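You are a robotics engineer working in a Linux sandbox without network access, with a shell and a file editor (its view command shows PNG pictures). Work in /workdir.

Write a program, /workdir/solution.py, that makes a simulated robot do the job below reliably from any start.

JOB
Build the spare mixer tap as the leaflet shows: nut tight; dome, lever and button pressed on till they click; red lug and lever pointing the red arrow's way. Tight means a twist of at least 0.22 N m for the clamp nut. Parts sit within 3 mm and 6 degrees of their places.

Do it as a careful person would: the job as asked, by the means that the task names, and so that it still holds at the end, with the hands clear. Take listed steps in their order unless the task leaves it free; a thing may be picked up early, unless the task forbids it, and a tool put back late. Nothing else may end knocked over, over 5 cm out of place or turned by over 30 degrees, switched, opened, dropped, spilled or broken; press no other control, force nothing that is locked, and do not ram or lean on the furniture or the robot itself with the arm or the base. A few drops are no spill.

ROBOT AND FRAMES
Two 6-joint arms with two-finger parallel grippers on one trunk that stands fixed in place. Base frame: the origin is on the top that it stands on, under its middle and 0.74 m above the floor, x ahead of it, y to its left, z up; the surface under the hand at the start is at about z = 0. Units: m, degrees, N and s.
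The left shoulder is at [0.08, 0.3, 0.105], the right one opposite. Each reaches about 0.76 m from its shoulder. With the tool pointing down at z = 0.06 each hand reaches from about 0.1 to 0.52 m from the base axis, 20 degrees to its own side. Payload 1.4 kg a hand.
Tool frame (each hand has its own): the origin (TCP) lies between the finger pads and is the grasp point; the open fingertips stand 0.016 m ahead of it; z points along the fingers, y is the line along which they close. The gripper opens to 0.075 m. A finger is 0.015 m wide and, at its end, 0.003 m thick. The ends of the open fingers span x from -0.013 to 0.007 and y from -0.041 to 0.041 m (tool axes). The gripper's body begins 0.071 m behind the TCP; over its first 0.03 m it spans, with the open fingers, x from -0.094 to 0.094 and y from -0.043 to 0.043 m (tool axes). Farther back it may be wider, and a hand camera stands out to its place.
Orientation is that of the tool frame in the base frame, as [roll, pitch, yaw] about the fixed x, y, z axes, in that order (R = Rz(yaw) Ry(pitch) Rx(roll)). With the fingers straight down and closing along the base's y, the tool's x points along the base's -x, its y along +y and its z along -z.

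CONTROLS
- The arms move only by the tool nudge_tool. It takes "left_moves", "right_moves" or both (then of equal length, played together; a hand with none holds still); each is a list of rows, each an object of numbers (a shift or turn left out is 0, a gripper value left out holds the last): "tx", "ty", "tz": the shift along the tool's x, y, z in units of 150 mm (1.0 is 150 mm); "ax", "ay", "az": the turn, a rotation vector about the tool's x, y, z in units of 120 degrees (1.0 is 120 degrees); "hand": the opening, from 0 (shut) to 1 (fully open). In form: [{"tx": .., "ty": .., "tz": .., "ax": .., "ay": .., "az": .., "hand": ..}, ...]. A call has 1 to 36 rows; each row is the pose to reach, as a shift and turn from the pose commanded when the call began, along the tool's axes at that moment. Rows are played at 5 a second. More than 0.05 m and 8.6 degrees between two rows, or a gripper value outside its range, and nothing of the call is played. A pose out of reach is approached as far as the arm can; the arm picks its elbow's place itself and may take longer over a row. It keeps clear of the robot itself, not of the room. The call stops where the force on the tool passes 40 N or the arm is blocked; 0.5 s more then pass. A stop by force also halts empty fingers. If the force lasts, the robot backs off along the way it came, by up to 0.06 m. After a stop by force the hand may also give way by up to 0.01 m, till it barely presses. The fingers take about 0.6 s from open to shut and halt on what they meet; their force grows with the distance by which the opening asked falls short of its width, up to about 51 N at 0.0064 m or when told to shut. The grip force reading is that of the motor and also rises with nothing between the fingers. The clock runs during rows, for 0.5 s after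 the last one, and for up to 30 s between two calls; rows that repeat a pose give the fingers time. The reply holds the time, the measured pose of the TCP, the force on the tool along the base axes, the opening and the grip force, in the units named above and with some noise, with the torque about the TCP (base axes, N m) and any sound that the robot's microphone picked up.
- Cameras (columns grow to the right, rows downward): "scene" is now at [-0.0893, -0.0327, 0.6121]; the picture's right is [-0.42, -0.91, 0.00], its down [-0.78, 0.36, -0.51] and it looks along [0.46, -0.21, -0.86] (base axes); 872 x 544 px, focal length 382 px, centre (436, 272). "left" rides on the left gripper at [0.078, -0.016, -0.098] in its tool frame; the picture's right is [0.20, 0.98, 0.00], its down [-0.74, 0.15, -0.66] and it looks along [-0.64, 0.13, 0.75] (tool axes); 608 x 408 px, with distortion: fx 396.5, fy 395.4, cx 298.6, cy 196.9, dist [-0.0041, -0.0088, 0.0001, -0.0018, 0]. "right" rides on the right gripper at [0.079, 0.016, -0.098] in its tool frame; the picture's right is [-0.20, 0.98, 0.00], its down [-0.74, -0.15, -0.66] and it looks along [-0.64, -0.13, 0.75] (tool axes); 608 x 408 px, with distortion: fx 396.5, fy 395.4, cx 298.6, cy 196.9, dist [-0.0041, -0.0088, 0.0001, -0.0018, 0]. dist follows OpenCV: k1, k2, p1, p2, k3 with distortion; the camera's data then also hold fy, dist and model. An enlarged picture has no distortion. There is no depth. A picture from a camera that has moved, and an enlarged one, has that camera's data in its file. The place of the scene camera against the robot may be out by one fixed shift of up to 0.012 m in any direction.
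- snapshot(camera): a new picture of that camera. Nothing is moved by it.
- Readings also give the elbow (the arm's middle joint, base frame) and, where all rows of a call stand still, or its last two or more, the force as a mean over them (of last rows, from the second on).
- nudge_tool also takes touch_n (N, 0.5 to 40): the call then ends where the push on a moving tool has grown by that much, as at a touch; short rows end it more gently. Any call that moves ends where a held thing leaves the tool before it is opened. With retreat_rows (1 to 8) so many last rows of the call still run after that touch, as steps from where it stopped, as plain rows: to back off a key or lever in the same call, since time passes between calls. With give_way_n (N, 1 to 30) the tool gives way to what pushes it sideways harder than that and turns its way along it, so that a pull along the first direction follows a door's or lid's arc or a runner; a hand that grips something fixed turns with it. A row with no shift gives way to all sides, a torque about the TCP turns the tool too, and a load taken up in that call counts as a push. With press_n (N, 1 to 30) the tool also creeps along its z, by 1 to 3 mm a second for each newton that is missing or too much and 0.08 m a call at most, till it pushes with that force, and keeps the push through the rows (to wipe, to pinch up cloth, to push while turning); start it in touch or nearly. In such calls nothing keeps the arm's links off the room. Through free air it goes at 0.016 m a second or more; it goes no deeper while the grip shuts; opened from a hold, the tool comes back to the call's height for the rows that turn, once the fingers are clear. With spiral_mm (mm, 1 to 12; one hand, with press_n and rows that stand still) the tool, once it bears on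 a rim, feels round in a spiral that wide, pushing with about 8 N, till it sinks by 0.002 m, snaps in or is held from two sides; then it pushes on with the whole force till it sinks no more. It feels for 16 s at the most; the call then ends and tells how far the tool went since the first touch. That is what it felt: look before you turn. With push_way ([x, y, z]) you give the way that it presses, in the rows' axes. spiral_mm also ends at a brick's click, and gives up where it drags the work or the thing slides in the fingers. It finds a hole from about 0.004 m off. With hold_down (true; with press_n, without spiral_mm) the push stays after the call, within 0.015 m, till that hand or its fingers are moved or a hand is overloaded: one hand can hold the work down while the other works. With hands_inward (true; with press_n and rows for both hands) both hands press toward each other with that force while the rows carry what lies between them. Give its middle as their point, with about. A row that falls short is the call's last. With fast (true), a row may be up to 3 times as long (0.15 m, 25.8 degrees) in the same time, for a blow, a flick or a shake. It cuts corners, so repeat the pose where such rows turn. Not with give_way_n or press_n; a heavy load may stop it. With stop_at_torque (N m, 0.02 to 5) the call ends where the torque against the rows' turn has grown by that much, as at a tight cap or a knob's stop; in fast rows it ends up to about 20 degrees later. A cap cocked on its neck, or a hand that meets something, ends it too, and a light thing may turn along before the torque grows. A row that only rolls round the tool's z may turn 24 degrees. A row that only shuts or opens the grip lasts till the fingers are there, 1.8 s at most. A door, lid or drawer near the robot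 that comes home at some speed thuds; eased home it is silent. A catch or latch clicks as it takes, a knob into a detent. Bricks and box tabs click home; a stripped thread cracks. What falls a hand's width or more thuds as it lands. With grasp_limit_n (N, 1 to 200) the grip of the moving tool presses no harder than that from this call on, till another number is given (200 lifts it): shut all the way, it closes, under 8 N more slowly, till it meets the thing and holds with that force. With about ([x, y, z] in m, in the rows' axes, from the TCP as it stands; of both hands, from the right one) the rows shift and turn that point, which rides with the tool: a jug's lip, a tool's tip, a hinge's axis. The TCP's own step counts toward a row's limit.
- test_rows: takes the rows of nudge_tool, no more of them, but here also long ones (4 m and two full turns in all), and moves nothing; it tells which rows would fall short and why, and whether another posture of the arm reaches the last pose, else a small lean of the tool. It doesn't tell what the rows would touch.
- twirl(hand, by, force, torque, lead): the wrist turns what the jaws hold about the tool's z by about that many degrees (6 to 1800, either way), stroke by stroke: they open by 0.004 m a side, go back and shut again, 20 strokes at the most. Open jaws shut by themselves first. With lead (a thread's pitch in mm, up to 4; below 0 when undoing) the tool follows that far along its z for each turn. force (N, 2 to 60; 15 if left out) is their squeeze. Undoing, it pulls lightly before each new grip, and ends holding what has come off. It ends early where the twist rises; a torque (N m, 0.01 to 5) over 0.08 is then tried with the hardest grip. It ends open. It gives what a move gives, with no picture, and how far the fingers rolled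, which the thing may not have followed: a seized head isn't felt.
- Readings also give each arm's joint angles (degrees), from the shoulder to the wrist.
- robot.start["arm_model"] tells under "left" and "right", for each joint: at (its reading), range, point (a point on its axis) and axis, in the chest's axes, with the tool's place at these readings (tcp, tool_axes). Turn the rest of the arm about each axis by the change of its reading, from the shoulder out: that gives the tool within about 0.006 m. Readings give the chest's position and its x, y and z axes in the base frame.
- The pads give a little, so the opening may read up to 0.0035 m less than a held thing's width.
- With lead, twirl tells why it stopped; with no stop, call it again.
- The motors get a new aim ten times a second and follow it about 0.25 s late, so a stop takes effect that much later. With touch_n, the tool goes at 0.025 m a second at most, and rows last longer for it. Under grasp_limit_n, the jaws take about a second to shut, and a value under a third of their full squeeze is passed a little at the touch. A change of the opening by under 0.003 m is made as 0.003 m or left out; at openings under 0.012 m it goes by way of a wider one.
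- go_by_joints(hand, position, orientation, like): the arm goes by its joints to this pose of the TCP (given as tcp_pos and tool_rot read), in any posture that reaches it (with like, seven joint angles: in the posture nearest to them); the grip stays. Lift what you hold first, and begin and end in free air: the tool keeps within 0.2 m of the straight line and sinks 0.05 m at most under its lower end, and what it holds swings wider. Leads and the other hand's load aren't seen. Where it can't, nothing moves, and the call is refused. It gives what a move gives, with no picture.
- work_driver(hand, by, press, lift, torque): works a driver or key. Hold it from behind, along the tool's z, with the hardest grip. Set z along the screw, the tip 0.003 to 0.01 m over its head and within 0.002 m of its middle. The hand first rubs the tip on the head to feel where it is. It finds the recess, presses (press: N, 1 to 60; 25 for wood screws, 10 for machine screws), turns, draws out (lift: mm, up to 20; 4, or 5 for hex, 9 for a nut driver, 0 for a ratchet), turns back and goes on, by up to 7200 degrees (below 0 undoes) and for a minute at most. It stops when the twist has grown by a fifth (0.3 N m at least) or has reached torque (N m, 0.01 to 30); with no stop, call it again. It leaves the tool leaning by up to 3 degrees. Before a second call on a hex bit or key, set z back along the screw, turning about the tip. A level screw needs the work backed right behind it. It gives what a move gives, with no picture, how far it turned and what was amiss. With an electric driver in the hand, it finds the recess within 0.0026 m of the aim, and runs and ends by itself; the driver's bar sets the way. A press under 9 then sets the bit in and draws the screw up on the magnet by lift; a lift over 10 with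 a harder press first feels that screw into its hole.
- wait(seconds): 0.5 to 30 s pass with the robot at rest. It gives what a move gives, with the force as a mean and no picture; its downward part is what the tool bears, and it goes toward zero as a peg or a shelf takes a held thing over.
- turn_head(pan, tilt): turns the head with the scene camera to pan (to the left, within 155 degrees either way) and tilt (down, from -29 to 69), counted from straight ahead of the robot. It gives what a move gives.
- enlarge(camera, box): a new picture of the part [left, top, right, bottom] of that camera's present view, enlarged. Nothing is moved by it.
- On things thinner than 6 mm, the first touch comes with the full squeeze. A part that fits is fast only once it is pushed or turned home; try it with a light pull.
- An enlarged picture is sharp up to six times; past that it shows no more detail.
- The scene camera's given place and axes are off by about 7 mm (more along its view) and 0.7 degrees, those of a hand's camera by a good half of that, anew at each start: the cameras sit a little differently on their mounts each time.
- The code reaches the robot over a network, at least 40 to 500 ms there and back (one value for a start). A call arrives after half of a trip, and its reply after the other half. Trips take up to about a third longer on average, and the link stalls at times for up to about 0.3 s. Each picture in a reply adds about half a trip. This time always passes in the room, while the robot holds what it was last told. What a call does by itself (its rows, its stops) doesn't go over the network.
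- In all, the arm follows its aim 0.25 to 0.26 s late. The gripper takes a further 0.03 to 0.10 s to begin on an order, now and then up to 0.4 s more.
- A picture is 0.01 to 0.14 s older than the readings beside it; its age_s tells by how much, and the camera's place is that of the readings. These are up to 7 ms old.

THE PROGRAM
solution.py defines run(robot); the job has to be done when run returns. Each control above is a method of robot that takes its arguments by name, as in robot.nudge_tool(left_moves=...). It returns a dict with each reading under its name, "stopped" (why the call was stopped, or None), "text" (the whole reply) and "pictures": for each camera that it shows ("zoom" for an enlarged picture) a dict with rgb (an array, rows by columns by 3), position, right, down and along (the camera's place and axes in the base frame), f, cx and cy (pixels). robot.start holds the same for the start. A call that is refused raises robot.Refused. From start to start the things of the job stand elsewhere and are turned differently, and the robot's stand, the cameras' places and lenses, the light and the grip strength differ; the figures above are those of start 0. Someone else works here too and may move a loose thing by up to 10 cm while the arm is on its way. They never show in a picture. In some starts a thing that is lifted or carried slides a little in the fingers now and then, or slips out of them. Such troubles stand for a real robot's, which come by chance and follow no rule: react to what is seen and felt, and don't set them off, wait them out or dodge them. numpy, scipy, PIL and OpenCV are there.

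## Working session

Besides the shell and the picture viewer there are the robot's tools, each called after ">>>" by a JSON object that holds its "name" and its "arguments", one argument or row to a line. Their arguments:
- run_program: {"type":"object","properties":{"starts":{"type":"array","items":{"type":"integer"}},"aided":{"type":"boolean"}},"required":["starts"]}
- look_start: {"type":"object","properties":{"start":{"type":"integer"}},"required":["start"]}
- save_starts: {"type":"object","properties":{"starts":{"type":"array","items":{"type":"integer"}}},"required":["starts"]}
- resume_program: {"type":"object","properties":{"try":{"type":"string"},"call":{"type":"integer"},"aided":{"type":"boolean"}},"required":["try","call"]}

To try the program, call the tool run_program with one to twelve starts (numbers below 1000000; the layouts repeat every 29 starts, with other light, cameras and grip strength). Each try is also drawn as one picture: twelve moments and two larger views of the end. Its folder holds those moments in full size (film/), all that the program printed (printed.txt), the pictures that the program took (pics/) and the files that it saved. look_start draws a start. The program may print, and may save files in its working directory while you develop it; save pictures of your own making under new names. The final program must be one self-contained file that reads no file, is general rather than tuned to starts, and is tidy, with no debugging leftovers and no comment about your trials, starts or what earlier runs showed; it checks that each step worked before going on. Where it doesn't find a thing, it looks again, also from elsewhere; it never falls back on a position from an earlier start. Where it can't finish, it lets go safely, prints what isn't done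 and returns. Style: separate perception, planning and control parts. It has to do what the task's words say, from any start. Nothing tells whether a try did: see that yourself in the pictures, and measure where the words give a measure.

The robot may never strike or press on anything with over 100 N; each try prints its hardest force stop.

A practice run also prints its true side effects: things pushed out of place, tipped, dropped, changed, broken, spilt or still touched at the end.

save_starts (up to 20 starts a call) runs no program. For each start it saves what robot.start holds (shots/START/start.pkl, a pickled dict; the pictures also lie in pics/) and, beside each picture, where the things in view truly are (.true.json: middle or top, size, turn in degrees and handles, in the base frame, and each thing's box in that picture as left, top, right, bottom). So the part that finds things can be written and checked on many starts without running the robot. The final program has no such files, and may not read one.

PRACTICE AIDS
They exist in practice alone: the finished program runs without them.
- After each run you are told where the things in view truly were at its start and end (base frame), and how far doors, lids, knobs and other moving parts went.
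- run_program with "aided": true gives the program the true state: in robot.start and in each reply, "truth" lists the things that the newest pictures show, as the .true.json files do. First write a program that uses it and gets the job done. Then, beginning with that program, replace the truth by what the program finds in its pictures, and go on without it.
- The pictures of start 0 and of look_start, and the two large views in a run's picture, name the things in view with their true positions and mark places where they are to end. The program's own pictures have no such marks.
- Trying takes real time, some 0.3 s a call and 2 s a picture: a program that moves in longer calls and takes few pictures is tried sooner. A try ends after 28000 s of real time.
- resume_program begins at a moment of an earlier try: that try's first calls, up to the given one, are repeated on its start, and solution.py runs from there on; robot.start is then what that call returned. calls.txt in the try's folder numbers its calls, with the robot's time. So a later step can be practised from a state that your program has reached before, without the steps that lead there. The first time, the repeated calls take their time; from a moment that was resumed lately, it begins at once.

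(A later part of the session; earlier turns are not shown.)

```bash
cd /workdir; wc -l src/*.py; ls runs | tail -30; cat dev/r.sh
```

```text
   185 src/a_geometry.py
   186 src/b_shapes.py
   196 src/c_vision.py
   187 src/d_kinematics.py
   330 src/e_finding.py
   155 src/e_locating.py
   786 src/f_planning.py
   251 src/g_control.py
   411 src/h_skills.py
   263 src/i_survey.py
   201 src/j_job.py
  3151 total
037_start107
037_start108
037_start109
037_start110
037_start111
037_start95
038_start103
038_start112
038_start113
038_start114
038_start115
038_start116
038_start117
038_start118
038_start119
038_start120
038_start121
038_start122
039_start123
039_start124
039_start125
039_start126
039_start127
039_start128
039_start129
039_start130
039_start131
039_start132
039_start133
039_start141
r () 
{ 
    awk -v a=$2 -v b=$3 '{ if (match($0,/\[[0-9]+ /)) n=substr($0,RSTART+1,RLENGTH-2)+0 } n>=a && n<=b' runs/$1/out.txt | grep -v "travel\|\] tap " | cut -c1-${4:-175}
}
```

```bash
cd /workdir; cat src/j_job.py
```

```text
# ======================================================================================
# THE JOB: the leaflet's steps in their order, each checked and tried again where it failed
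# ======================================================================================

ATTEMPTS = 12


class Job:
    def __init__(self, robot):
        self.worker = Worker(robot)
        self.room, self.hands, self.surveyor = self.worker.room, self.worker.hands, Surveyor(self.worker)
        self.steps, self.done = leaflet_steps(), 0
        self.spout_step = next(step for step in self.steps if step.shape is SPOUT)

    def persist(self, action, *arguments):
        """Tries an action till it works, clearing up after each mishap."""
        for _ in range(3):
            try:
                return action(*arguments)
            except Trouble as trouble:
                self.recover(trouble)
        return action(*arguments)

    def holder(self):
        return next((hand for hand in self.hands.values() if hand.load is not None), None)

    def free_hands(self, keep=False):
        """Parks the hands, and sets down what they hold unless it is to be kept."""
        for attempt in range(4):
            try:
                for hand in sorted(self.hands.values(), key=lambda hand: hand.load is None, reverse=attempt % 2 == 0):
                    if not hand.parked():
                        self.worker.withdraw(hand)
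                        if hand.load is None and self.holder():
                            self.worker.park(but=self.holder())
                if self.holder() and not keep:
                    self.put_down(self.holder())
                return self.worker.park()
            except Trouble as trouble:
                print(f"While clearing up, {trouble}.")

    def recover(self, trouble, step=None, keep=False):
        """Frees the hands after a mishap and looks round again, at need also with the hands' cameras."""
        print(f"Trying again, as {trouble}.")
        self.free_hands(keep)
        try:
            self.surveyor.survey(step)
            if step and not self.room.all(step.shape):
                self.surveyor.search_by_hand([step.shape])
        except Trouble as more:
            print(f"While looking round, {more}.")
            self.free_hands(keep)

    def put_down(self, hand):
        step = next(step for step in self.steps if step.shape is hand.load.shape)
        self.worker.set_down(hand, plan_put_down(self.room, self.worker.space(hand), hand.load, step,
                                                 inv(hand.held), hand.opening()))

    def calibrate(self, hand):
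        self.worker.calibrate(hand)
        self.worker.park()
        if not self.surveyor.check_board():
            raise Missing("the board was moved")

    def prepare(self):
        self.worker.unfold()
        self.persist(self.surveyor.survey)
        for hand in self.hands.values():
            self.persist(self.calibrate, hand)
        self.persist(self.surveyor.search_by_hand, [step.shape for step in self.steps])

    def fetch(self, step, fines):
        """Gets a part of this step into a hand, and by way of the mat if need be, so that it can go home."""
        for _ in range(5):
            under_spout = apply(self.room.board.T, (0.13, 0, 0))
            plans = [(plan_carry(self.room, thing, step, fines), thing) for thing in self.room.all(step.shape)]
            if not plans:
                raise Missing(f"the {step.shape.name} was not found")
            carry, thing = min(plans, key=lambda plan: plan[0].cost - 99 * self.room.on_tap(plan[1].T)
                               - 5 * (norm(plan[1].T[:3, 3] - under_spout) < 0.13))
            if not np.isfinite(carry.cost):
                thing.lost = True
                raise Trouble(f"the {step.shape.name} cannot be taken where it lies")
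            hand = self.hands[carry.side]
            self.worker.park(but=hand)
            try:
                if not self.worker.take(hand, thing, carry, step.squeeze):
                    continue
            except Trouble as trouble:
                fines.append((carry.side, carry.grip, 1.0 if isinstance(trouble, Missing) else 4.0))
                raise
            if carry.spot is None:
                fines.append((carry.side, carry.grip, 0.7))
                return self.worker.hand_over(hand, step, fines) if carry.handed else hand
            self.worker.set_down(hand, carry.spot)
            self.worker.park()
            self.surveyor.survey(step)
        raise Trouble(f"no grasp brings the {step.shape.name} home")

    def seated(self, thing, step):
        """Whether the part shows on the tap at its height, level and turned the right way."""
        self.worker.park()
        if not self.surveyor.inspect(thing, step):
            return False
        T = inv(self.room.board.T) @ thing.T
        turned = np.abs(wrap(step.yaws - yaw_of(T))).min() if step.keyed else 0.0
        slack = 0.0045 if step.crown or step.shape is NUT else 0.0025
        return T[2, 3] < step.home + slack and tilt_of(T) < 5 * DEG and turned < 5 * DEG

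    def mount(self, step):
        """Brings one part home on the tap; returns it."""
        fines, searches = [], 0
        for attempt in range(ATTEMPTS):
            try:
                for thing in self.surveyor.lying():
                    if attempt and thing.shape is step.shape and self.room.on_tap(thing.T) and self.seated(thing, step):
                        return thing
                if not self.holder():
                    self.make_way()
                    self.surveyor.remember(step)
                hand = self.holder() or self.fetch(step, fines)
                thing, clicks = hand.load, self.worker.rig.clicks
                home = self.worker.slide_on(hand, step, self.worker.hover(hand, step, step.snug or attempt > 1))
                if step.crown:
                    self.worker.press(hand, home[:3, 3], clicks)
                self.worker.let_go(hand)
                if self.seated(thing, step):
                    return thing
                raise Trouble(f"the {step.shape.name} does not sit right")
            except Trouble as trouble:
                self.recover(trouble, step, keep=attempt % 2 == 0 and not isinstance(trouble, Awkward))
                searches = 0 if self.room.all(step.shape) else searches + 1
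                if searches == 3:
                    raise Missing(f"the {step.shape.name} was not found")
        raise Trouble(f"the {step.shape.name} could not be fitted")

    def make_way(self):
        """Swivels the spout aside where it hinders the next step."""
        later = self.steps[self.done:]
        for spout in self.room.all(SPOUT, fitted=True):
            now = yaw_of(inv(self.room.board.T) @ spout.T)
            if later[0] is self.steps[self.steps.index(self.spout_step) + 1] or hindrance(self.room, spout, now, later[:1]) > 5:
                self.point_spout(best_spout_yaw(self.room, spout, later))

    def point_spout(self, yaw):
        """Swivels the spout till it shows pointing along that yaw from the arrow."""
        spout, aim, arrived = self.room.all(SPOUT, fitted=True)[0], yaw, False
        for attempt in range(7):
            self.worker.park()
            if not self.surveyor.inspect(spout, self.spout_step):
                raise Missing("the spout does not show on the tap")
            self.room.seat(spout, self.spout_step.home)
            miss = wrap(yaw_of(inv(self.room.board.T) @ spout.T) - yaw)
            if abs(miss) < (12 if yaw or self.done < len(self.steps) else 1.2 + 0.5 * attempt) * DEG:
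                return
            aim -= arrived * np.clip(miss, -4 * DEG, 4 * DEG)
            arrived = self.worker.swivel(spout, self.spout_step, aim)
        raise Trouble("the spout does not point the right way")

    def screw_down(self, nut, step, height):
        """Tightens the nut that was put on at that height."""
        self.worker.tighten(nut, step)
        self.worker.park()
        if self.surveyor.inspect(nut, step) and nut.T[2, 3] > max(height, step.home) - 0.002:
            raise Trouble("the nut has not gone down")
        self.room.seat(nut, step.home - THREAD_RUN)

    def click_home(self, thing, step):
        if not self.worker.press_on_top(thing, step):
            raise Trouble(f"the {step.shape.name} did not click")

    def build(self):
        for step in self.steps[self.done:]:
            clicks = self.worker.rig.clicks
            thing = self.mount(step)
            height = thing.T[2, 3]
            self.room.seat(thing, step.home)
            if step.shape is NUT:
                self.persist(self.screw_down, thing, step, height)
            if step.crown and self.worker.rig.clicks == clicks:
                self.persist(self.click_home, thing, step)
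            self.done += 1
        self.persist(self.point_spout, 0.0)

    def give_up(self, trouble):
        """Lets go safely and tells what is left to do."""
        self.free_hands()
        left = [step.shape.name for step in self.steps[self.done:]] or ["the spout's direction"]
        print(f"Stopped, as {trouble}. Not done: {', '.join(left)}.")


def run(robot):
    job = Job(robot)
    try:
        job.prepare()
        job.build()
        print("The tap is built.")
    except Trouble as trouble:
        job.give_up(trouble)
```

```bash
cd /workdir; cat src/i_survey.py
```

```text
# ======================================================================================
# PERCEPTION: keeping the room up to date
# ======================================================================================

AHEAD = (-10, 57)
LOOKS = (AHEAD, (-48, 55), (30, 55))


class Surveyor:
    """Finds the things on the mat and measures those on the tap, while the arms are parked."""

    def __init__(self, worker):
        self.worker, self.room, self.head = worker, worker.room, worker.head
        self.mat_points, self.forgotten, self.doubts, self.views = np.zeros((0, 2)), [], [], 0
        self.cells = self.odds = self.before = None

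    def face_board(self):
        if self.head.angles != AHEAD:
            self.head.turn(*AHEAD)

    def lacking(self):
        """The patterns of the things whose places are not known."""
        return [pattern for pattern in PATTERNS if sum(t.shape is pattern.shape for t in self.room.things) < pattern.count]

    def lying(self):
        """The things that are neither fitted nor held."""
        return [thing for thing in self.room.things
                if not thing.fitted and all(thing is not hand.load for hand in self.worker.hands.values())]

    def forget(self, thing):
        self.room.things.remove(thing)
        self.forgotten.append(thing)
        self.doubts.append(thing)

    def chart(self, view):
        """Sorts a view into paints, leaving out the robot and what lies beyond the mat."""
        chart, hands = Chart(view), self.worker.hands.values()
        if self.room.board is None or self.head.angles not in self.head.errors:
            self.mat_points = np.vstack([self.mat_points, chart.mat_points()])
            if len(self.mat_points) < 8:
                raise Missing("the mat does not show")
            self.room.set_mat(mat_borders(self.mat_points))
        chart.hide_robot([TRUNK_FOOT] + [solid for hand in hands for solid in self.room.arm_solids(hand.side, hand.q())])
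        chart.hide_beyond(self.room.mat)
        for hand in hands:
            chart.hide(fingers_at(hand.opening()), hand.tool())
            if hand.load is not None:
                chart.hide(hand.load.shape.mesh, hand.part())
        return chart

    def may_have_fallen(self, shape):
        return shape not in FIXTURES and any(thing.shape is shape for thing in self.forgotten)

    def plausible(self, eye, thing, others):
        """Whether a part can lie there: neither in the table, nor in another part or the robot's feet; and the scene
        camera is not believed where it has twice shown that part in vain."""
        middle, room = thing.middle(), self.room
        misleading = sum(old.shape is thing.shape and norm(old.middle() - middle) < 0.015 for old in self.doubts) > 1
        return (apply(thing.T, thing.shape.mesh.vertices)[:, 2].min() > -0.005 and not (misleading and eye is self.head)
                and distance([TRUNK_FOOT, *room.arm_feet()], middle[None] * (1, 1, 0))[0] > min(thing.shape.radius / 2, 0.012)
                and all(norm(other.middle() - middle) > 0.014 or other.fitted or other.shape in FIXTURES for other in others))

    def examine(self, eye, pattern, poses, itself=None):
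        """Looks closely at a place where a thing may lie; gives its pose if it does."""
        shape, room = pattern.shape, self.room
        fallen, others = self.may_have_fallen(shape), [thing for thing in room.things if thing is not itself]
        view = eye.picture(np.vstack([apply(T, shape.skin) + (0.03 if fallen else 0.015) * way
                                      for T in poses for way in CORNERS]))
        blockers = view.fingers + [(thing.shape.mesh, inv(view.T) @ thing.T) for thing in others]
        T, fit = identify(view, pattern, poses, blockers, room.supports(itself), fallen)
        shown = fit.support > pattern.least and fit.count > 60
        if fallen and shape is not SPOUT and tilt_of(T) > 3 * DEG:
            shown &= min(fit.support, fit.coverage()[1]) > 0.6
        if shape not in FIXTURES:
            shown &= view.inside(view.project(apply(T, shape.mesh.vertices))).mean() > 0.6
            shown &= self.plausible(eye, Thing(shape, T), others)
        return T if shown else None

    def search(self, eye, chart, pattern):
        """Yields the poses of such things that a chart shows."""
        for (poses, _), _ in zip(chart.search(pattern), range(3 + pattern.count)):
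            T = self.examine(eye, pattern, poses + self.on_supports(chart.view, pattern.shape, poses))
            if T is not None:
                yield T

    def on_supports(self, view, shape, poses):
        """The poses on top of other things that look much like these on the mat, and the spout's on its peg."""
        found = [raised(stand.T, 0.014) for stand in self.room.all(STAND) if shape is SPOUT
                 and min(norm(stand.middle() - apply(T, shape.middle)) for T in poses) < 0.15]
        for where, half, rounding in self.room.supports() if self.may_have_fallen(shape) else ():
            rays = [view.T[:3, 3] - apply(T, shape.middle) for T in poses]
            higher = [pose(ray * (where[2, 3] + half[2]) / ray[2]) @ T for ray, T in zip(rays, poses)]
            found += [T for T in higher
                      if distance([(where, half, rounding)], apply(T, shape.middle)[None])[0] < min(shape.top, FAR)]
        return found

    def find_board(self):
        """Finds the board for the first time; that sight of it levels the base frame."""
        for angles in LOOKS:
            for T in self.search(self.head, self.chart(self.head.turn(*angles)), BOARD_PATTERN):
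                self.room.board = Thing(BOARD, T, fitted=True)
                self.room.things.append(self.room.board)
                return self.look(angles)
        raise Missing("the board was not found")

    def check_board(self):
        """Tells whether the board stands where it stood, and if not finds where it has been pushed."""
        view, known = self.look(AHEAD), self.room.board.T

        def found_from(poses):
            T = self.examine(self.head, BOARD_PATTERN, poses, self.room.board)
            return T if T is None else min((T, T @ turn_z(math.pi)), key=lambda T: norm(offset(known, T)[3:]))

        T = found_from([known])
        if T is not None and norm(offset(known, T) * (1, 1, 1, 0, 0, 0.1)) < 0.002:
            return True
        rough, _ = locate(view, self.room.tap_mesh(), known, [0.1, 0.1, 0.002, 0.01, 0.01, 0.2], [], 0.13,
                          np.arange(-6, 7) * 0.08)
        T = found_from([rough, known])
        if T is None:
            raise Missing("the board is not where it was")
        self.room.move_board(T)
        return False

    def look(self, angles):
        """The whole view at this pan and tilt, where the camera's error is measured on the board once."""
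        view = self.head.turn(*angles)
        if angles not in self.head.errors:
            self.chart(view)
            close = self.head.picture(apply(self.room.board.T, BOARD.skin))
            seen, fit = sight_board(close, self.room.board, [], False)
            error = inv(close.told) @ (self.room.board.T @ inv(seen) if fit.support > 0.5 else close.T)
            self.head.errors[angles] = error
            view.T = self.head.camera()
        return view

    def in_view(self, chart, thing):
        points = apply(thing.T, thing.shape.skin)
        shown = chart.shows(points)
        for other in self.room.things:
            if other is not thing:
                shown &= ~other.shape.mesh.hides(apply(inv(other.T), chart.view.T[:3, 3]), apply(inv(other.T), points))
        return shown.mean() > 0.7

    def recheck(self, chart, doubted):
        """Measures anew the things whose paints do not show where they should, and those of the doubted shape."""
        for thing in self.lying():
            pattern = PATTERN_OF[thing.shape]
            if not self.room.on_tap(thing.T) and self.in_view(chart, thing) \
                    and (thing.shape is doubted or chart.match(pattern, thing.T) < 0.58):
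                T = self.examine(self.head, pattern, [thing.T], thing)
                if T is None:
                    self.forget(thing)
                else:
                    thing.T = T

    def add_found(self, eye, chart, patterns):
        for pattern in patterns:
            for T in self.search(eye, chart, pattern):
                self.room.things.append(Thing(pattern.shape, T))
                if pattern.shape not in (STAND, REST):
                    chart.hide(pattern.shape.mesh, T)
                if pattern not in self.lacking():
                    break

    def take_in(self, eye, view, doubted=None):
        """Forgets what is no longer where a view should show it, and adds what it shows of the lacking things."""
        chart = self.chart(view)
        if eye is self.head:
            self.recheck(chart, doubted)
        for thing in self.room.things:
            if thing.shape not in (STAND, REST):
                chart.hide(thing.shape.mesh, thing.T)
        self.add_found(eye, chart, self.lacking())
        self.weigh_cells(chart, eye is self.head)

    def weigh_cells(self, chart, from_afar):
        """A lacking thing is not where the mat shows bare, and likelier where something unknown shows, unless close
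        looks keep failing to tell what that is."""
        spots = self.cells + lattice((-0.009, 0, 0.009), (-0.009, 0, 0.009), 0)[:, None]
        shown, bare = (np.array([chart.shows(points, paint) for points in spots]) for paint in (None, "mat"))
        odd = (shown & ~bare).any(0) & (self.odds > 0)
        self.odds[odd] = np.where(from_afar | (self.odds[odd] == 1), 4, 0.4 * self.odds[odd])
        self.odds[bare.all(0)] = 0

    def survey(self, step=None):
        """Brings the room up to date with the scene camera; the parts for this step are found anew."""
        if self.room.board is None:
            self.find_board()
        else:
            self.check_board()
        for thing in self.lying():
            if thing.lost or (step and self.room.on_tap(thing.T) and not self.inspect(thing, step)):
                self.forget(thing)
        self.cells = self.room.mat_cells()
        self.odds = np.ones(len(self.cells))
        for old in [thing for thing in self.forgotten if step and thing.shape is step.shape][-1:]:
            self.trace_back(Thing(old.shape, old.T), step)
        for angles in LOOKS:
            self.take_in(self.head, self.look(angles), step.shape if step and angles == AHEAD else None)
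            if not self.lacking():
                break
        self.face_board()

    def remember(self, step):
        """Keeps a view of the room as it is, against which the part of this step will stand out if it falls."""
        if self.room.all(step.shape) and PATTERN_OF[step.shape] not in self.lacking():
            self.before = self.look(AHEAD)

    def trace_back(self, thing, step):
        """Looks for a lost part on the tap, then wherever the room has changed, and then where it last lay."""
        pattern = PATTERN_OF[thing.shape]
        if pattern in self.lacking() and self.inspect(thing, step, 0.6):
            self.room.things.append(thing)
        if pattern in self.lacking() and self.before is not None:
            chart = self.chart(self.look(AHEAD))
            chart.keep_changes(self.before)
            self.add_found(self.head, chart, [pattern])
        if pattern in self.lacking() and thing.T[2, 3] < 0.07:
            T = self.examine(self.head, pattern, [thing.T])
            self.room.things += [] if T is None else [Thing(thing.shape, T)]

    def search_by_hand(self, wanted):
        """Looks with the hands' cameras where the scene camera cannot, first near the last known places, for as
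        long as one of the wanted shapes is lacking."""
        for seed in self.views + np.arange(20):
            weights = self.odds * (distance(self.room.solids(), self.cells) > 0.008)
            if not any(pattern.shape in wanted for pattern in self.lacking()) or not weights.any():
                break
            for old in [thing for thing in self.forgotten if thing.shape in wanted][-2:]:
                weights *= np.where(np.linalg.norm(self.cells[:, :2] - old.middle()[:2], axis=1) < 0.13, 5, 1)
            cells, weights = self.cells[weights > 0], weights[weights > 0]
            gain, q, hand = max(((*next_search_view(self.room.space(hand.side), cells, weights, seed), hand)
                                 for hand in self.worker.hands.values() if hand.load is None), key=lambda plan: plan[0])
            if gain > 0:
                self.views += 1
                self.worker.park(but=hand)
                self.worker.travel(hand, q, FULL_OPENING)
                view = hand.picture()
                self.odds[np.linalg.norm(view.project(self.cells) - view.centre + (0, 60), axis=1) < 120] *= 0.7
                self.take_in(hand, view)
        self.doubts = []
        self.worker.park()

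    def inspect(self, thing, step, least=0.4):
        """Measures a part on the tap and puts its pose right; tells whether it is there at all."""
        board, shape = self.room.board.T, step.shape
        self.face_board()
        yaw = yaw_of(inv(board) @ thing.T)
        yaw = step.yaws[np.abs(wrap(step.yaws - yaw)).argmin()] if step.keyed else yaw
        rises = np.arange(-THREAD_RUN * (shape is NUT), min(step.entry - step.home, 0.03) + 0.002, 0.004)
        homes = [shift(z=step.home + rise) @ turn_z(yaw) for rise in rises]
        if shape is SPOUT:
            homes += [homes[0] @ turn_z(aside * DEG) for aside in (-12, -9, -6, -3, 3, 6, 9, 12)]
        view = self.head.picture(np.vstack([apply(board @ T, shape.skin) + 0.012 * way
                                            for T in homes for way in CORNERS]))
        swing = {SPOUT: 0.15, CARTRIDGE: 0.06, LEVER: 0.06, GASKET: 0.02, PLATE: 0.02}.get(shape, 1e-4)
        T, fit = locate_on_tap(view, board, self.room.tap_mesh([thing]), shape, homes, swing, [])
        if fit.support > least:
            thing.T = board @ T
        return fit.support > least
```

```bash
cd /workdir; sed -n 1,420p src/f_planning.py
```

```text
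# ======================================================================================
# PLANNING: the room and the free paths through it
# ======================================================================================

FAR = 0.05
TRUNK_FOOT = disc(58, 0, 70)
ROBOT_SOLIDS = [TRUNK_FOOT, rod((0, 50), (-130, 560), 30), disc(110, 520, 700, x=-110)]
ARM_FOOT = [disc(55, -105, 40), block(-38, 38, -102, 102, -105, -95)]
BARRED = [TRUNK_FOOT, rod((-15, 50), (-170, 560), 39)] + [
    solid for base in ARM_BASES.values() for solid in placed([block(-37, 37, -112, 112, -105, -42)], base)]
SCENE_EYE = np.array([-0.09, -0.02, 0.61])
FOLDED = np.array([0, -30, 15, 70, 0, 0]) * DEG
PARKED = {"left": np.array([20, -40, 14, 15, 0, 0]) * DEG, "right": np.array([-20, -40, 14, 15, 0, 0]) * DEG}
FINGERTIP_BALLS = np.r_[(BALL_FINGER != 0) & (HAND_BALLS[:, 2] > -0.01), np.zeros(len(LINK_BALLS), bool)]


def other_side(side):
    return "left" if side == "right" else "right"


def distance(solids, points, radii=0.0):
    """Gap between each ball and the nearest solid, FAR at the most."""
    flat = points.reshape(-1, 3).astype(np.float32)
    reach = FAR + np.max(radii)
    gaps = np.full(len(flat), reach, np.float32)
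    if not len(flat):
        return gaps.reshape(points.shape[:-1])
    columns, low, high = flat.T.copy(), flat.min(0), flat.max(0)
    for T, half, rounding in solids:
        middle, size = T[:3, 3], np.abs(T[:3, :3]) @ half + reach
        if (middle + size < low).any() or (middle - size > high).any():
            continue
        near = np.flatnonzero(np.abs(columns[2] - middle[2]) < size[2])
        for axis in (1, 0):
            near = near[np.abs(columns[axis, near] - middle[axis]) < size[axis]]
        x, y, z = (np.abs((flat[near] - middle) @ T[:3, :3]) - (half - (rounding, rounding, 0))).T
        side = np.hypot(np.maximum(x, 0), np.maximum(y, 0)) + np.minimum(np.maximum(x, y), 0) - rounding
        gap = np.hypot(np.maximum(side, 0), np.maximum(z, 0)) + np.minimum(np.maximum(side, z), 0)
        gaps[near] = np.minimum(gaps[near], gap)
    return np.minimum(gaps.reshape(points.shape[:-1]) - radii, FAR)


def barred_gaps(side, q, opening, other_arm=()):
    """Gap of each ball to where the robot's controller, which goes by its readings, does not let it come: near
    the trunk, the arms' feet, the arm's own upper link and the other arm."""
    (T, points, _), centres, hand = forward(q), ball_centres(q, opening), slice(len(HAND_BALLS))
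    centres[..., CAMERA_BALLS, :] = carried(T, np.array([(75, 19 if side == "right" else -19, -133)]) * MM)
    gaps = distance([*BARRED, *other_arm], apply(ARM_BASES[side], centres), BALL_RADII)
    way, reach = np.diff(points[..., :2, :], axis=-2) / UPPER_ARM, centres[..., hand, :] - points[..., :1, :]
    aside = reach - way * np.clip((reach * way).sum(-1, keepdims=True), 0, UPPER_ARM)
    gaps[..., hand] = np.minimum(gaps[..., hand], np.linalg.norm(aside, axis=-1) - BALL_RADII[hand] - 0.05)
    return gaps


def ball_solids(centres):
    """Solids for an arm whose balls stand at these centres."""
    chosen = np.r_[0, np.flatnonzero(BALL_FINGER < 0)[0], np.flatnonzero(BALL_RADII > 0.02)]
    return [(pose(centre), np.full(3, r), r) for centre, r in zip(centres[chosen], np.maximum(BALL_RADII[chosen], 0.04))]


class Thing:
    """A shape at a pose; fitted once it is part of the tap, lost when it has been missed there."""

    def __init__(self, shape, T, fitted=False):
        self.shape, self.T, self.fitted, self.lost = shape, T, fitted, False

    def solids(self):
        return placed(self.shape.solids, self.T)

    def middle(self):
        return apply(self.T, self.shape.middle)


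class Room:
    """What is known to stand on the table, the mat's borders and what lies beyond them, and the arms."""

    def __init__(self):
        self.things, self.walls, self.arms = [], [], {}
        self.board = self.mat = None

    def set_mat(self, borders):
        """A wall stands along the mat's far side, and other people's things lie beyond its ends."""
        self.mat, widths = borders, -borders[:, 2] - np.roll(borders[:, 2], 2)
        far = np.argmin(widths + 0.01 * borders[:, 2])
        self.walls = [solid for k, room, height in ((far, 0, 900), ((far + 1) % 4, 150, 180), (far - 1, 150, 180))
                      for solid in placed([block(room, room + 300, -1200, 1200, 0, height)],
                                          turn_z(math.atan2(borders[k, 1], borders[k, 0])) @ shift(x=-borders[k, 2]))]

    def mat_cells(self):
        """Points all over the mat that are within reach and not under a thing."""
        cells = lattice(np.arange(-0.1, 0.8, 0.025), np.arange(-0.9, 0.9, 0.025), 0.006)
        reach = np.min([np.linalg.norm(cells - arm.base[:3, 3], axis=1) for arm in self.arms.values()], axis=0)
        return cells[(cells[:, :2] @ self.mat[:, :2].T + self.mat[:, 2] < -0.02).all(1) & (reach < 0.66)
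                     & (distance(self.solids() + self.arm_feet(), cells) > 0.008)]

    def arm_feet(self):
        return [solid for arm in self.arms.values() for solid in placed(ARM_FOOT, arm.base)]

    def all(self, shape, fitted=False):
        return [thing for thing in self.things if thing.shape is shape and thing.fitted == fitted]

    def solids(self, without=(), fitted=True):
        return ROBOT_SOLIDS + self.walls + [solid for thing in self.things if thing not in without
                                            and (fitted or not thing.fitted) for solid in thing.solids()]

    def supports(self, but=None):
        """The flat solids on which a part may lie."""
        counts = {BOARD: 1, STAND: 1, REST: 3, GASKET: 1, PLATE: 1}
        return [solid for thing in self.things if thing is not but for solid in thing.solids()[:counts.get(thing.shape, 0)]]

    def arm_solids(self, side, q):
        return ball_solids(self.arms[side].balls(q, FULL_OPENING)) + placed(ARM_FOOT, self.arms[side].base)

    def space(self, side, without=(), other=None):
        """The free space of one arm, with the other one parked or at the given joints."""
        idle = other_side(side)
        others = self.arm_solids(idle, PARKED[idle] if other is None else other)
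        as_read = [] if other is None else ball_solids(apply(ARM_BASES[idle], ball_centres(other, FULL_OPENING)))
        return Space(self.arms[side], self.solids(without) + others, self.solids(without, fitted=False) + others, as_read)

    def tap_mesh(self, without=()):
        """The board with all that is fitted on it, in the board's frame."""
        return sum((thing.shape.mesh.at(inv(self.board.T) @ thing.T) for thing in self.things
                    if thing.fitted and thing is not self.board and thing not in without), BOARD.mesh)

    def seat(self, thing, height):
        """Notes a part as fitted at that height on the tap; the spout hangs a little in its bearing."""
        yaw = yaw_of(inv(self.board.T) @ thing.T) if thing.shape is SPOUT else 0.0
        thing.T = self.board.T @ shift(z=height) @ turn_z(yaw) @ turn_y(1.1 * DEG * (thing.shape is SPOUT))
        thing.fitted = True

    def move_board(self, T):
        change = T @ inv(self.board.T)
        for thing in self.things:
            if thing.fitted:
                thing.T = change @ thing.T

    def on_tap(self, T):
        return norm(T[:2, 3] - self.board.T[:2, 3]) < 0.012 and T[2, 3] > 0.03 and tilt_of(T) < 25 * DEG

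    def lift(self, thing):
        """How far a thing has to be raised straight up before it is free."""
        if self.on_tap(thing.T):
            top = max(other.T[2, 3] + other.shape.top for other in self.things
                      if other.fitted and other.shape is not SPOUT)
            return max(0.01, top + 0.008 - thing.T[2, 3])
        return 0.08 if thing.shape is SPOUT and tilt_of(thing.T) < 8 * DEG else 0.025


def apart(a, b):
    """Lengths of the moves from each of some sets of joints to each of some others."""
    return np.linalg.norm((np.array(a)[:, None] - np.array(b)) * (1.3, 1.3, 1, 0.7, 0.7, 0.5), axis=2)


def joined(corners):
    """A dense path of joints through these corner points."""
    return np.vstack([np.linspace(a, b, 25) for a, b in zip(corners, corners[1:])])


def passable(a, b, free):
    q = np.linspace(a, b, 3 + int(np.abs(a - b).max() / 0.02))
    return free(q).all()


def grow_together(start, goal, free):
    """Grows a tree of free moves from each end till they meet; gives the way through them, or None."""
    chance, trees, count = np.random.default_rng(0), ([[start]], [[goal]]), 24
    for round_ in range(50):
        own, other = trees[round_ % 2], trees[1 - round_ % 2]
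        tips = np.array([chain[-1] for chain in own])
        share = np.clip(chance.uniform(-0.5, 1.5, (count, 1)), 0, 1)
        aims = np.where(chance.random((count, 1)) < 0.6, start + share * (goal - start), chance.choice(tips, count))
        aims += min(0.6, 0.2 + 0.03 * round_) * (chance.normal(size=(count, 6)) * (0.6, 1, 1, 0.8, 0.5, 0.7)
                                                 - (0, 0.6, 0.2, 0.2, 0, 0))
        nearest = apart(aims, tips).argmin(1)
        steps = aims - tips[nearest]
        steps /= np.maximum(1, np.abs(steps).max(1, keepdims=True) / 0.4)
        ways = tips[nearest, None] + np.linspace(0.05, 1, 20)[:, None] * steps[:, None]
        passed = np.cumprod(free(ways.reshape(-1, 6)).reshape(count, -1), axis=1).sum(1)
        grown = [own[k] + [way[n - 1 if n == len(way) else 2 * n // 3]] for k, way, n in zip(nearest, ways, passed) if n > 3]
        own += grown
        if grown:
            lengths = apart([chain[-1] for chain in grown], [chain[-1] for chain in other])
            for k in chance.permutation(len(grown))[:6]:
                way = grown[k] + other[lengths[k].argmin()][::-1]
                if passable(grown[k][-1], way[len(grown[k])], free):
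                    return way[::-1] if round_ % 2 else way
    return None


def shortened(corners, free):
    """The same way with its detours cut off."""
    for _ in range(3):
        if len(corners) == 2:
            break
        points = [a + share * (b - a) for a, b in zip(corners, corners[1:]) for share in (0, 0.5)] + [corners[-1]]
        corners, k = [points[0]], 0
        while k < len(points) - 1:
            k = next((n for n in range(len(points) - 1, k + 2 - k % 2, -1) if passable(points[k], points[n], free)),
                     k + 2 - k % 2)
            corners.append(points[k])
    return corners


class Space:
    """Collision tests for one arm."""

    def __init__(self, arm, solids, loose=(), barred=()):
        self.arm, self.loose, self.barred = arm, loose, barred
        self.solids = solids + placed([block(-38, 38, -102, 102, -105, -98)], arm.base)
        self.column = placed([disc(46, -105, 50)], arm.base)

    def gaps(self, q, opening):
        """Gap of each ball of hand and links to the room, the table and the robot itself."""
        centres, hand = self.arm.balls(q, opening), slice(len(HAND_BALLS))
        gaps = np.min([distance(self.solids, centres, BALL_RADII), centres[..., 2] - BALL_RADII,
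                       barred_gaps(self.arm.side, q, opening, self.barred)], axis=0)
        gaps[..., hand] = np.minimum(gaps[..., hand], distance(self.column, centres[..., hand, :], BALL_RADII[hand]))
        return gaps

    def load_gap(self, T, shape, solids=None):
        """Least gap of a shape at these poses."""
        return distance((self.solids if solids is None else solids) + self.column, carried(T, shape.skin)).min(-1)

    def crowding(self, q, opening):
        """Cost of standing at these joints: nothing in free air, infinite in collision."""
        gaps = self.gaps(q, opening)
        cost = (np.clip(1 - gaps / np.where(FINGERTIP_BALLS, 0.005, 0.014), 0, 1) ** 2 *
                np.where(FINGERTIP_BALLS, 0.25, 1.5)).sum(-1)
        return np.where((gaps > np.where(FINGERTIP_BALLS, -0.0012, 0.002)).all(-1), cost, np.inf)

    def sight_gap(self, q, point, eye=SCENE_EYE):
        """How near the arm, save for its fingertips, comes to the line from an eye to a point."""
        centres, way = self.arm.balls(q, 0.03)[..., ~FINGERTIP_BALLS, :] - point, unit(eye - point)[..., None, :]
        along = np.maximum((centres * way).sum(-1, keepdims=True), 0)
        return (np.linalg.norm(centres - along * way, axis=-1) - BALL_RADII[~FINGERTIP_BALLS]).min(-1)

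    def clearance(self, q, opening, load):
        gap = self.gaps(q, opening).min(-1)
        if load is not None:
            shape, held = load
            T = self.arm.tool(q) @ held
            gap = np.minimum(gap, np.minimum(self.load_gap(T, shape), carried(T, shape.skin)[..., 2].min(-1)))
        return gap

    def path(self, start, goal, opening, load=None, margin=0.022):
        """Corner points of a free way between two sets of joints, or None."""
        ends = np.array([start, goal])
        end_gaps, end_points = self.clearance(ends, opening, load), self.arm.tool(ends)[:, :3, 3]
        least = min(0, self.arm.margin(ends).min()) - 1e-6

        def free(q):
            away = np.linalg.norm(self.arm.tool(q)[:, None, :3, 3] - end_points, axis=2)
            needed = np.minimum(margin, (0.7 * np.maximum(end_gaps, 0) + np.minimum(end_gaps, 0) + 0.2 * away).min(1))
            return (self.clearance(q, opening, load) >= needed - 0.0005) & (self.arm.margin(q) >= least)

        corners = [start, goal] if passable(start, goal, free) else grow_together(start, goal, free)
        if corners is None:
            return self.path(start, goal, opening, load, margin / 2) if margin > 0.008 else None
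        return shortened(corners, free)

    def posture_cost(self, stations, least=2 * DEG):
        """Cost of tool poses that follow each other: stations are (stack of poses, openings or None)."""
        joints = [self.arm.joints(T) for T, _ in stations]
        margin = np.min([self.arm.margin(q) for q in joints], axis=0)
        cost = np.where(margin > least, 3 * np.clip(1 - margin / (10 * DEG), 0, 1) ** 2, np.inf)
        cost += 0.3 * np.nan_to_num(joints[0][..., 5] / 2) ** 2
        for q, (_, opening) in zip(joints, stations):
            if opening is not None:
                alive = np.isfinite(cost)
                cost[alive] += self.crowding(q[alive], np.broadcast_to(opening, cost.shape)[alive]) / 2
        return cost


def viewpoints(space, mark, near, far, margin, seed, leans=(-0.3, 0.8)):
    """Sets of joints, in free air, at which the hand's camera sees a point from a distance in that range."""
    arm, chance, count = space.arm, np.random.default_rng(seed), 6000
    toward = mark - arm.base[:3, 3]
    R = (turns(2, math.atan2(toward[1], toward[0]) + chance.uniform(-1.3, 1.3, count))
         @ turns(1, -chance.uniform(*leans, count)) @ np.diag([-1.0, 1, -1]) @ turns(2, chance.normal(0, 0.3, count)))
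    rays = unit(np.c_[chance.uniform(-0.3, 0.3, count), chance.uniform(-0.35, 0.0, count), np.ones(count)])
    T = np.tile(np.eye(4), (count, 1, 1))
    T[:, :3, :3] = R
    T[:, :3, 3] = mark - np.einsum("nij,nj->ni", R, apply(arm.mount, rays * chance.uniform(near, far, (count, 1))))
    q = arm.joints(T)
    q = q[arm.margin(q) > 4 * DEG][:600]
    heights = arm.balls(q, FULL_OPENING)[..., 2] - BALL_RADII
    return q[(space.gaps(q, FULL_OPENING).min(1) > margin) & (heights.min(1) > 0.075)]


def behind_fingers(arm, q, points):
    """For each set of joints, which of the points the open fingers hide from the hand's camera."""
    local = carried(np.linalg.inv(arm.tool(q)), points)
    return fingers_at(FULL_OPENING).hides(arm.mount[:3, 3], local.reshape(-1, 3)).reshape(len(q), -1)


def witness_view(space, start, working, q_working, point, eye):
    """Joints from which the idle arm's camera sees a point of the tap past the working arm, and across the line
    from another eye; None if there are none."""
    q = np.vstack([viewpoints(space, point, 0.22, 0.5, 0.035, seed) for seed in range(2)])
    if not len(q):
        return None
    eyes = (space.arm.tool(q) @ space.arm.mount)[:, :3, 3]
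    ways, far = unit(eyes - point), np.linalg.norm(eyes - point, axis=1)
    rays = point + np.linspace(0.04, 0.3, 14)[:, None, None] * ways
    gap = np.minimum(working.sight_gap(q_working, point, eyes), distance(working.solids[:-1], rays[:9]).min(0))
    hidden = behind_fingers(space.arm, q, point + 0.01 * UP + np.vstack([0.018 * CORNERS, 0.035 * CORNERS]))
    cost = (8 * hidden.mean(1) + 6 * np.clip(1 - gap / 0.025, 0, 2) + 5 * (ways @ unit(eye - point)) ** 2 + 3 * far
            + 2 * ways[:, 2] ** 2 + 0.4 * np.abs(q - start).max(1) + 3 * (space.sight_gap(q, point) < 0.04))
    return q[cost.argmin()]


def next_search_view(space, cells, weights, seed):
    """Joints from which the hand's camera sees most of these weighted points, and the worth of that view. A slanting
    look is worth little, as the mat glares in it."""
    arm, chance, best = space.arm, np.random.default_rng(seed), (0.0, None)
    odds = weights / (0.1 + np.linalg.norm(cells - arm.base[:3, 3], axis=1)) ** 3
    q = np.vstack([viewpoints(space, cells[k], 0.2, 0.42, 0.02, seed + k, (-0.8, 0.5))[:25]
                   for k in chance.choice(len(cells), 8, p=odds / odds.sum())])
    for joints, camera in zip(q, arm.tool(q) @ arm.mount):
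        seen = apply(inv(camera), cells)
        x, y = seen[:, :2].T / np.maximum(seen[:, 2], 1e-3)
        shown = np.flatnonzero((np.abs(x) < 0.6) & (y > -0.36) & (y < 0.05) & (np.linalg.norm(seen, axis=1) < 0.55))
        ways = camera[:3, 3] - cells[shown]
        rays = cells[shown] + 0.004 * UP + np.linspace(0, 0.75, 12)[:, None, None] * ways
        worth = weights[shown] * np.clip((unit(ways)[:, 2] - 0.5) / 0.35, 0.05, 1)
        gain = worth[distance(space.solids + space.column, rays).min(0) > 0.003].sum() if len(shown) else 0.0
        best = max(best, (gain, joints), key=lambda entry: entry[0])
    return best


def next_board_view(space, board, start, seed):
    """Joints from which a view of the board tells most about the arm, for little travel."""
    arm, mark = space.arm, (board.T @ POST_MARK)[:3, 3]
    q = viewpoints(space, mark, 0.17, 0.3, 0.045 if len(arm.sightings) < 2 else 0.025, seed)
    if not len(q):
        raise Trouble("the board cannot be seen from anywhere")
    rim = apply(board.T, BOARD.skin[np.abs(BOARD.skin[:, 2] - DECK * MM) < 1e-4])
    seen = carried(np.linalg.inv(arm.tool(q) @ arm.mount), rim)
    share = (np.abs(seen[..., :2]) < seen[..., 2:] * (0.72, 0.48)).all(-1).mean(1)
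    known = arm.sensitivity(np.array([s[0] for s in arm.sightings]).reshape(-1, 6), mark).reshape(-1, len(arm.x))
    J = arm.sensitivity(q, mark)
    gain = np.linalg.slogdet(np.eye(len(arm.x)) + known.T @ known + J.transpose(0, 2, 1) @ J)[1]
    return q[np.argmax(gain - 0.8 * np.abs(q - start).max(1) + 12 * np.minimum(share, 0.75))]


# ======================================================================================
# PLANNING: the leaflet's steps, and the grasps with which each part gets home
# ======================================================================================

BACK_OFF = 0.045
HOVER = 0.007
PRESS_FORCES = (9, 14, 18, 22, 26, 30, 34)
MOST_LAG = 0.11
LEANS = np.arange(-30, 46, 5) * DEG
HEADINGS, ACROSS = np.arange(0, 360, 10) * DEG, (90 * DEG, 270 * DEG)


def opened(width):
    return np.minimum(width + 0.016, FULL_OPENING)


def pinch(heading, lean, lowest, level, behind=0.0):
    """Tool pose whose fingers reach down to the height lowest and cross the part's axis at the height level,
    or as far behind it as given (millimetres)."""
    tip = lowest + 5.7 * abs(math.sin(lean))
    ahead = (level - tip) * math.tan(lean) - behind
    return turn_z(heading) @ shift(ahead * MM, 0, tip * MM) @ tool_axes(0, lean) @ pose(-FINGERTIP)


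def lean_cost(lean):
    return ((lean - 12 * DEG) / (25 * DEG)) ** 2 * 0.7


class Grasps:
    """Tool poses in a part's frame, from rows of (pose, width in millimetres, cost, family, fit for fitting).

    Grasps of one family differ only by the part's own symmetry.
    """

    def __init__(self, shape, rows):
        T, width, cost, family, fits = (np.array(column) for column in zip(*rows))
        width, keep = width * MM, np.ones(len(T), bool)
        for opening, back, least in ((width + 0.002, 0, -0.0007), (opened(width), 0, 0.002),
                                     (opened(width), BACK_OFF / 2, 0.002), (opened(width), BACK_OFF, 0.002)):
            gaps = distance(shape.solids, hand_ball_centres(T @ shift(z=-back), opening), HAND_BALLS[:, 3])
            keep &= (gaps > np.where(BALL_FINGER != 0, least, 0.006)).all(1)
        self.T, self.width, self.cost, self.fits = T[keep], width[keep], cost[keep], fits[keep]
        self.family = np.unique(family[keep], return_inverse=True)[1]
        self.first = np.unique(self.family, return_index=True)[1]


def round_grasps(width, depths, level, symmetric=True, fits=True):
    """Grasps from all sides that reach down to the first depth, or to the second at least where a far leaning hand
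    would touch the mat."""
    rows = []
    for i, lean in enumerate(np.arange(-40, 56, 5) * DEG):
        heights = hand_ball_centres(pinch(0, lean, depths[0], level), 0.05)[:, 2] - HAND_BALLS[:, 3]
        rise = max(0.0, 3 - heights[~FINGERTIP_BALLS[:len(heights)]].min() / MM)
        if depths[0] + rise <= depths[1]:
            rows += [(pinch(heading, lean, depths[0] + rise, max(level, depths[0] + rise + 5)), width,
                      lean_cost(lean) + 0.3 * rise, 100 * i + (0 if symmetric else k), fits)
                     for k, heading in enumerate(HEADINGS)]
    return rows


def plate_grasps(width, depths):
    """Grasps across a long plate near its hole, from (lowest, cost) pairs."""
    choices = [(lean, behind, *depth) for lean in LEANS for behind in (-20, 0, 20, 35) for depth in depths]
    return [(pinch(heading, lean, lowest, 6, behind), width, lean_cost(lean) + abs(behind) / 40 + cost, k, True)
            for k, (lean, behind, lowest, cost) in enumerate(choices) for heading in ACROSS]


def cartridge_grasps():
    """The cartridge is fitted by its stem; round its body it can only be moved."""
    return round_grasps(28, (3, 20), 15, symmetric=False, fits=False) + [
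        (pinch(k * 90 * DEG, lean, 35.5, 46), 7.0 if k % 2 else 10.2, lean_cost(lean) + 0.3 * (1 - k % 2),
         100 * i + 50 + k, True) for i, lean in enumerate(LEANS) for k in range(4)]
```

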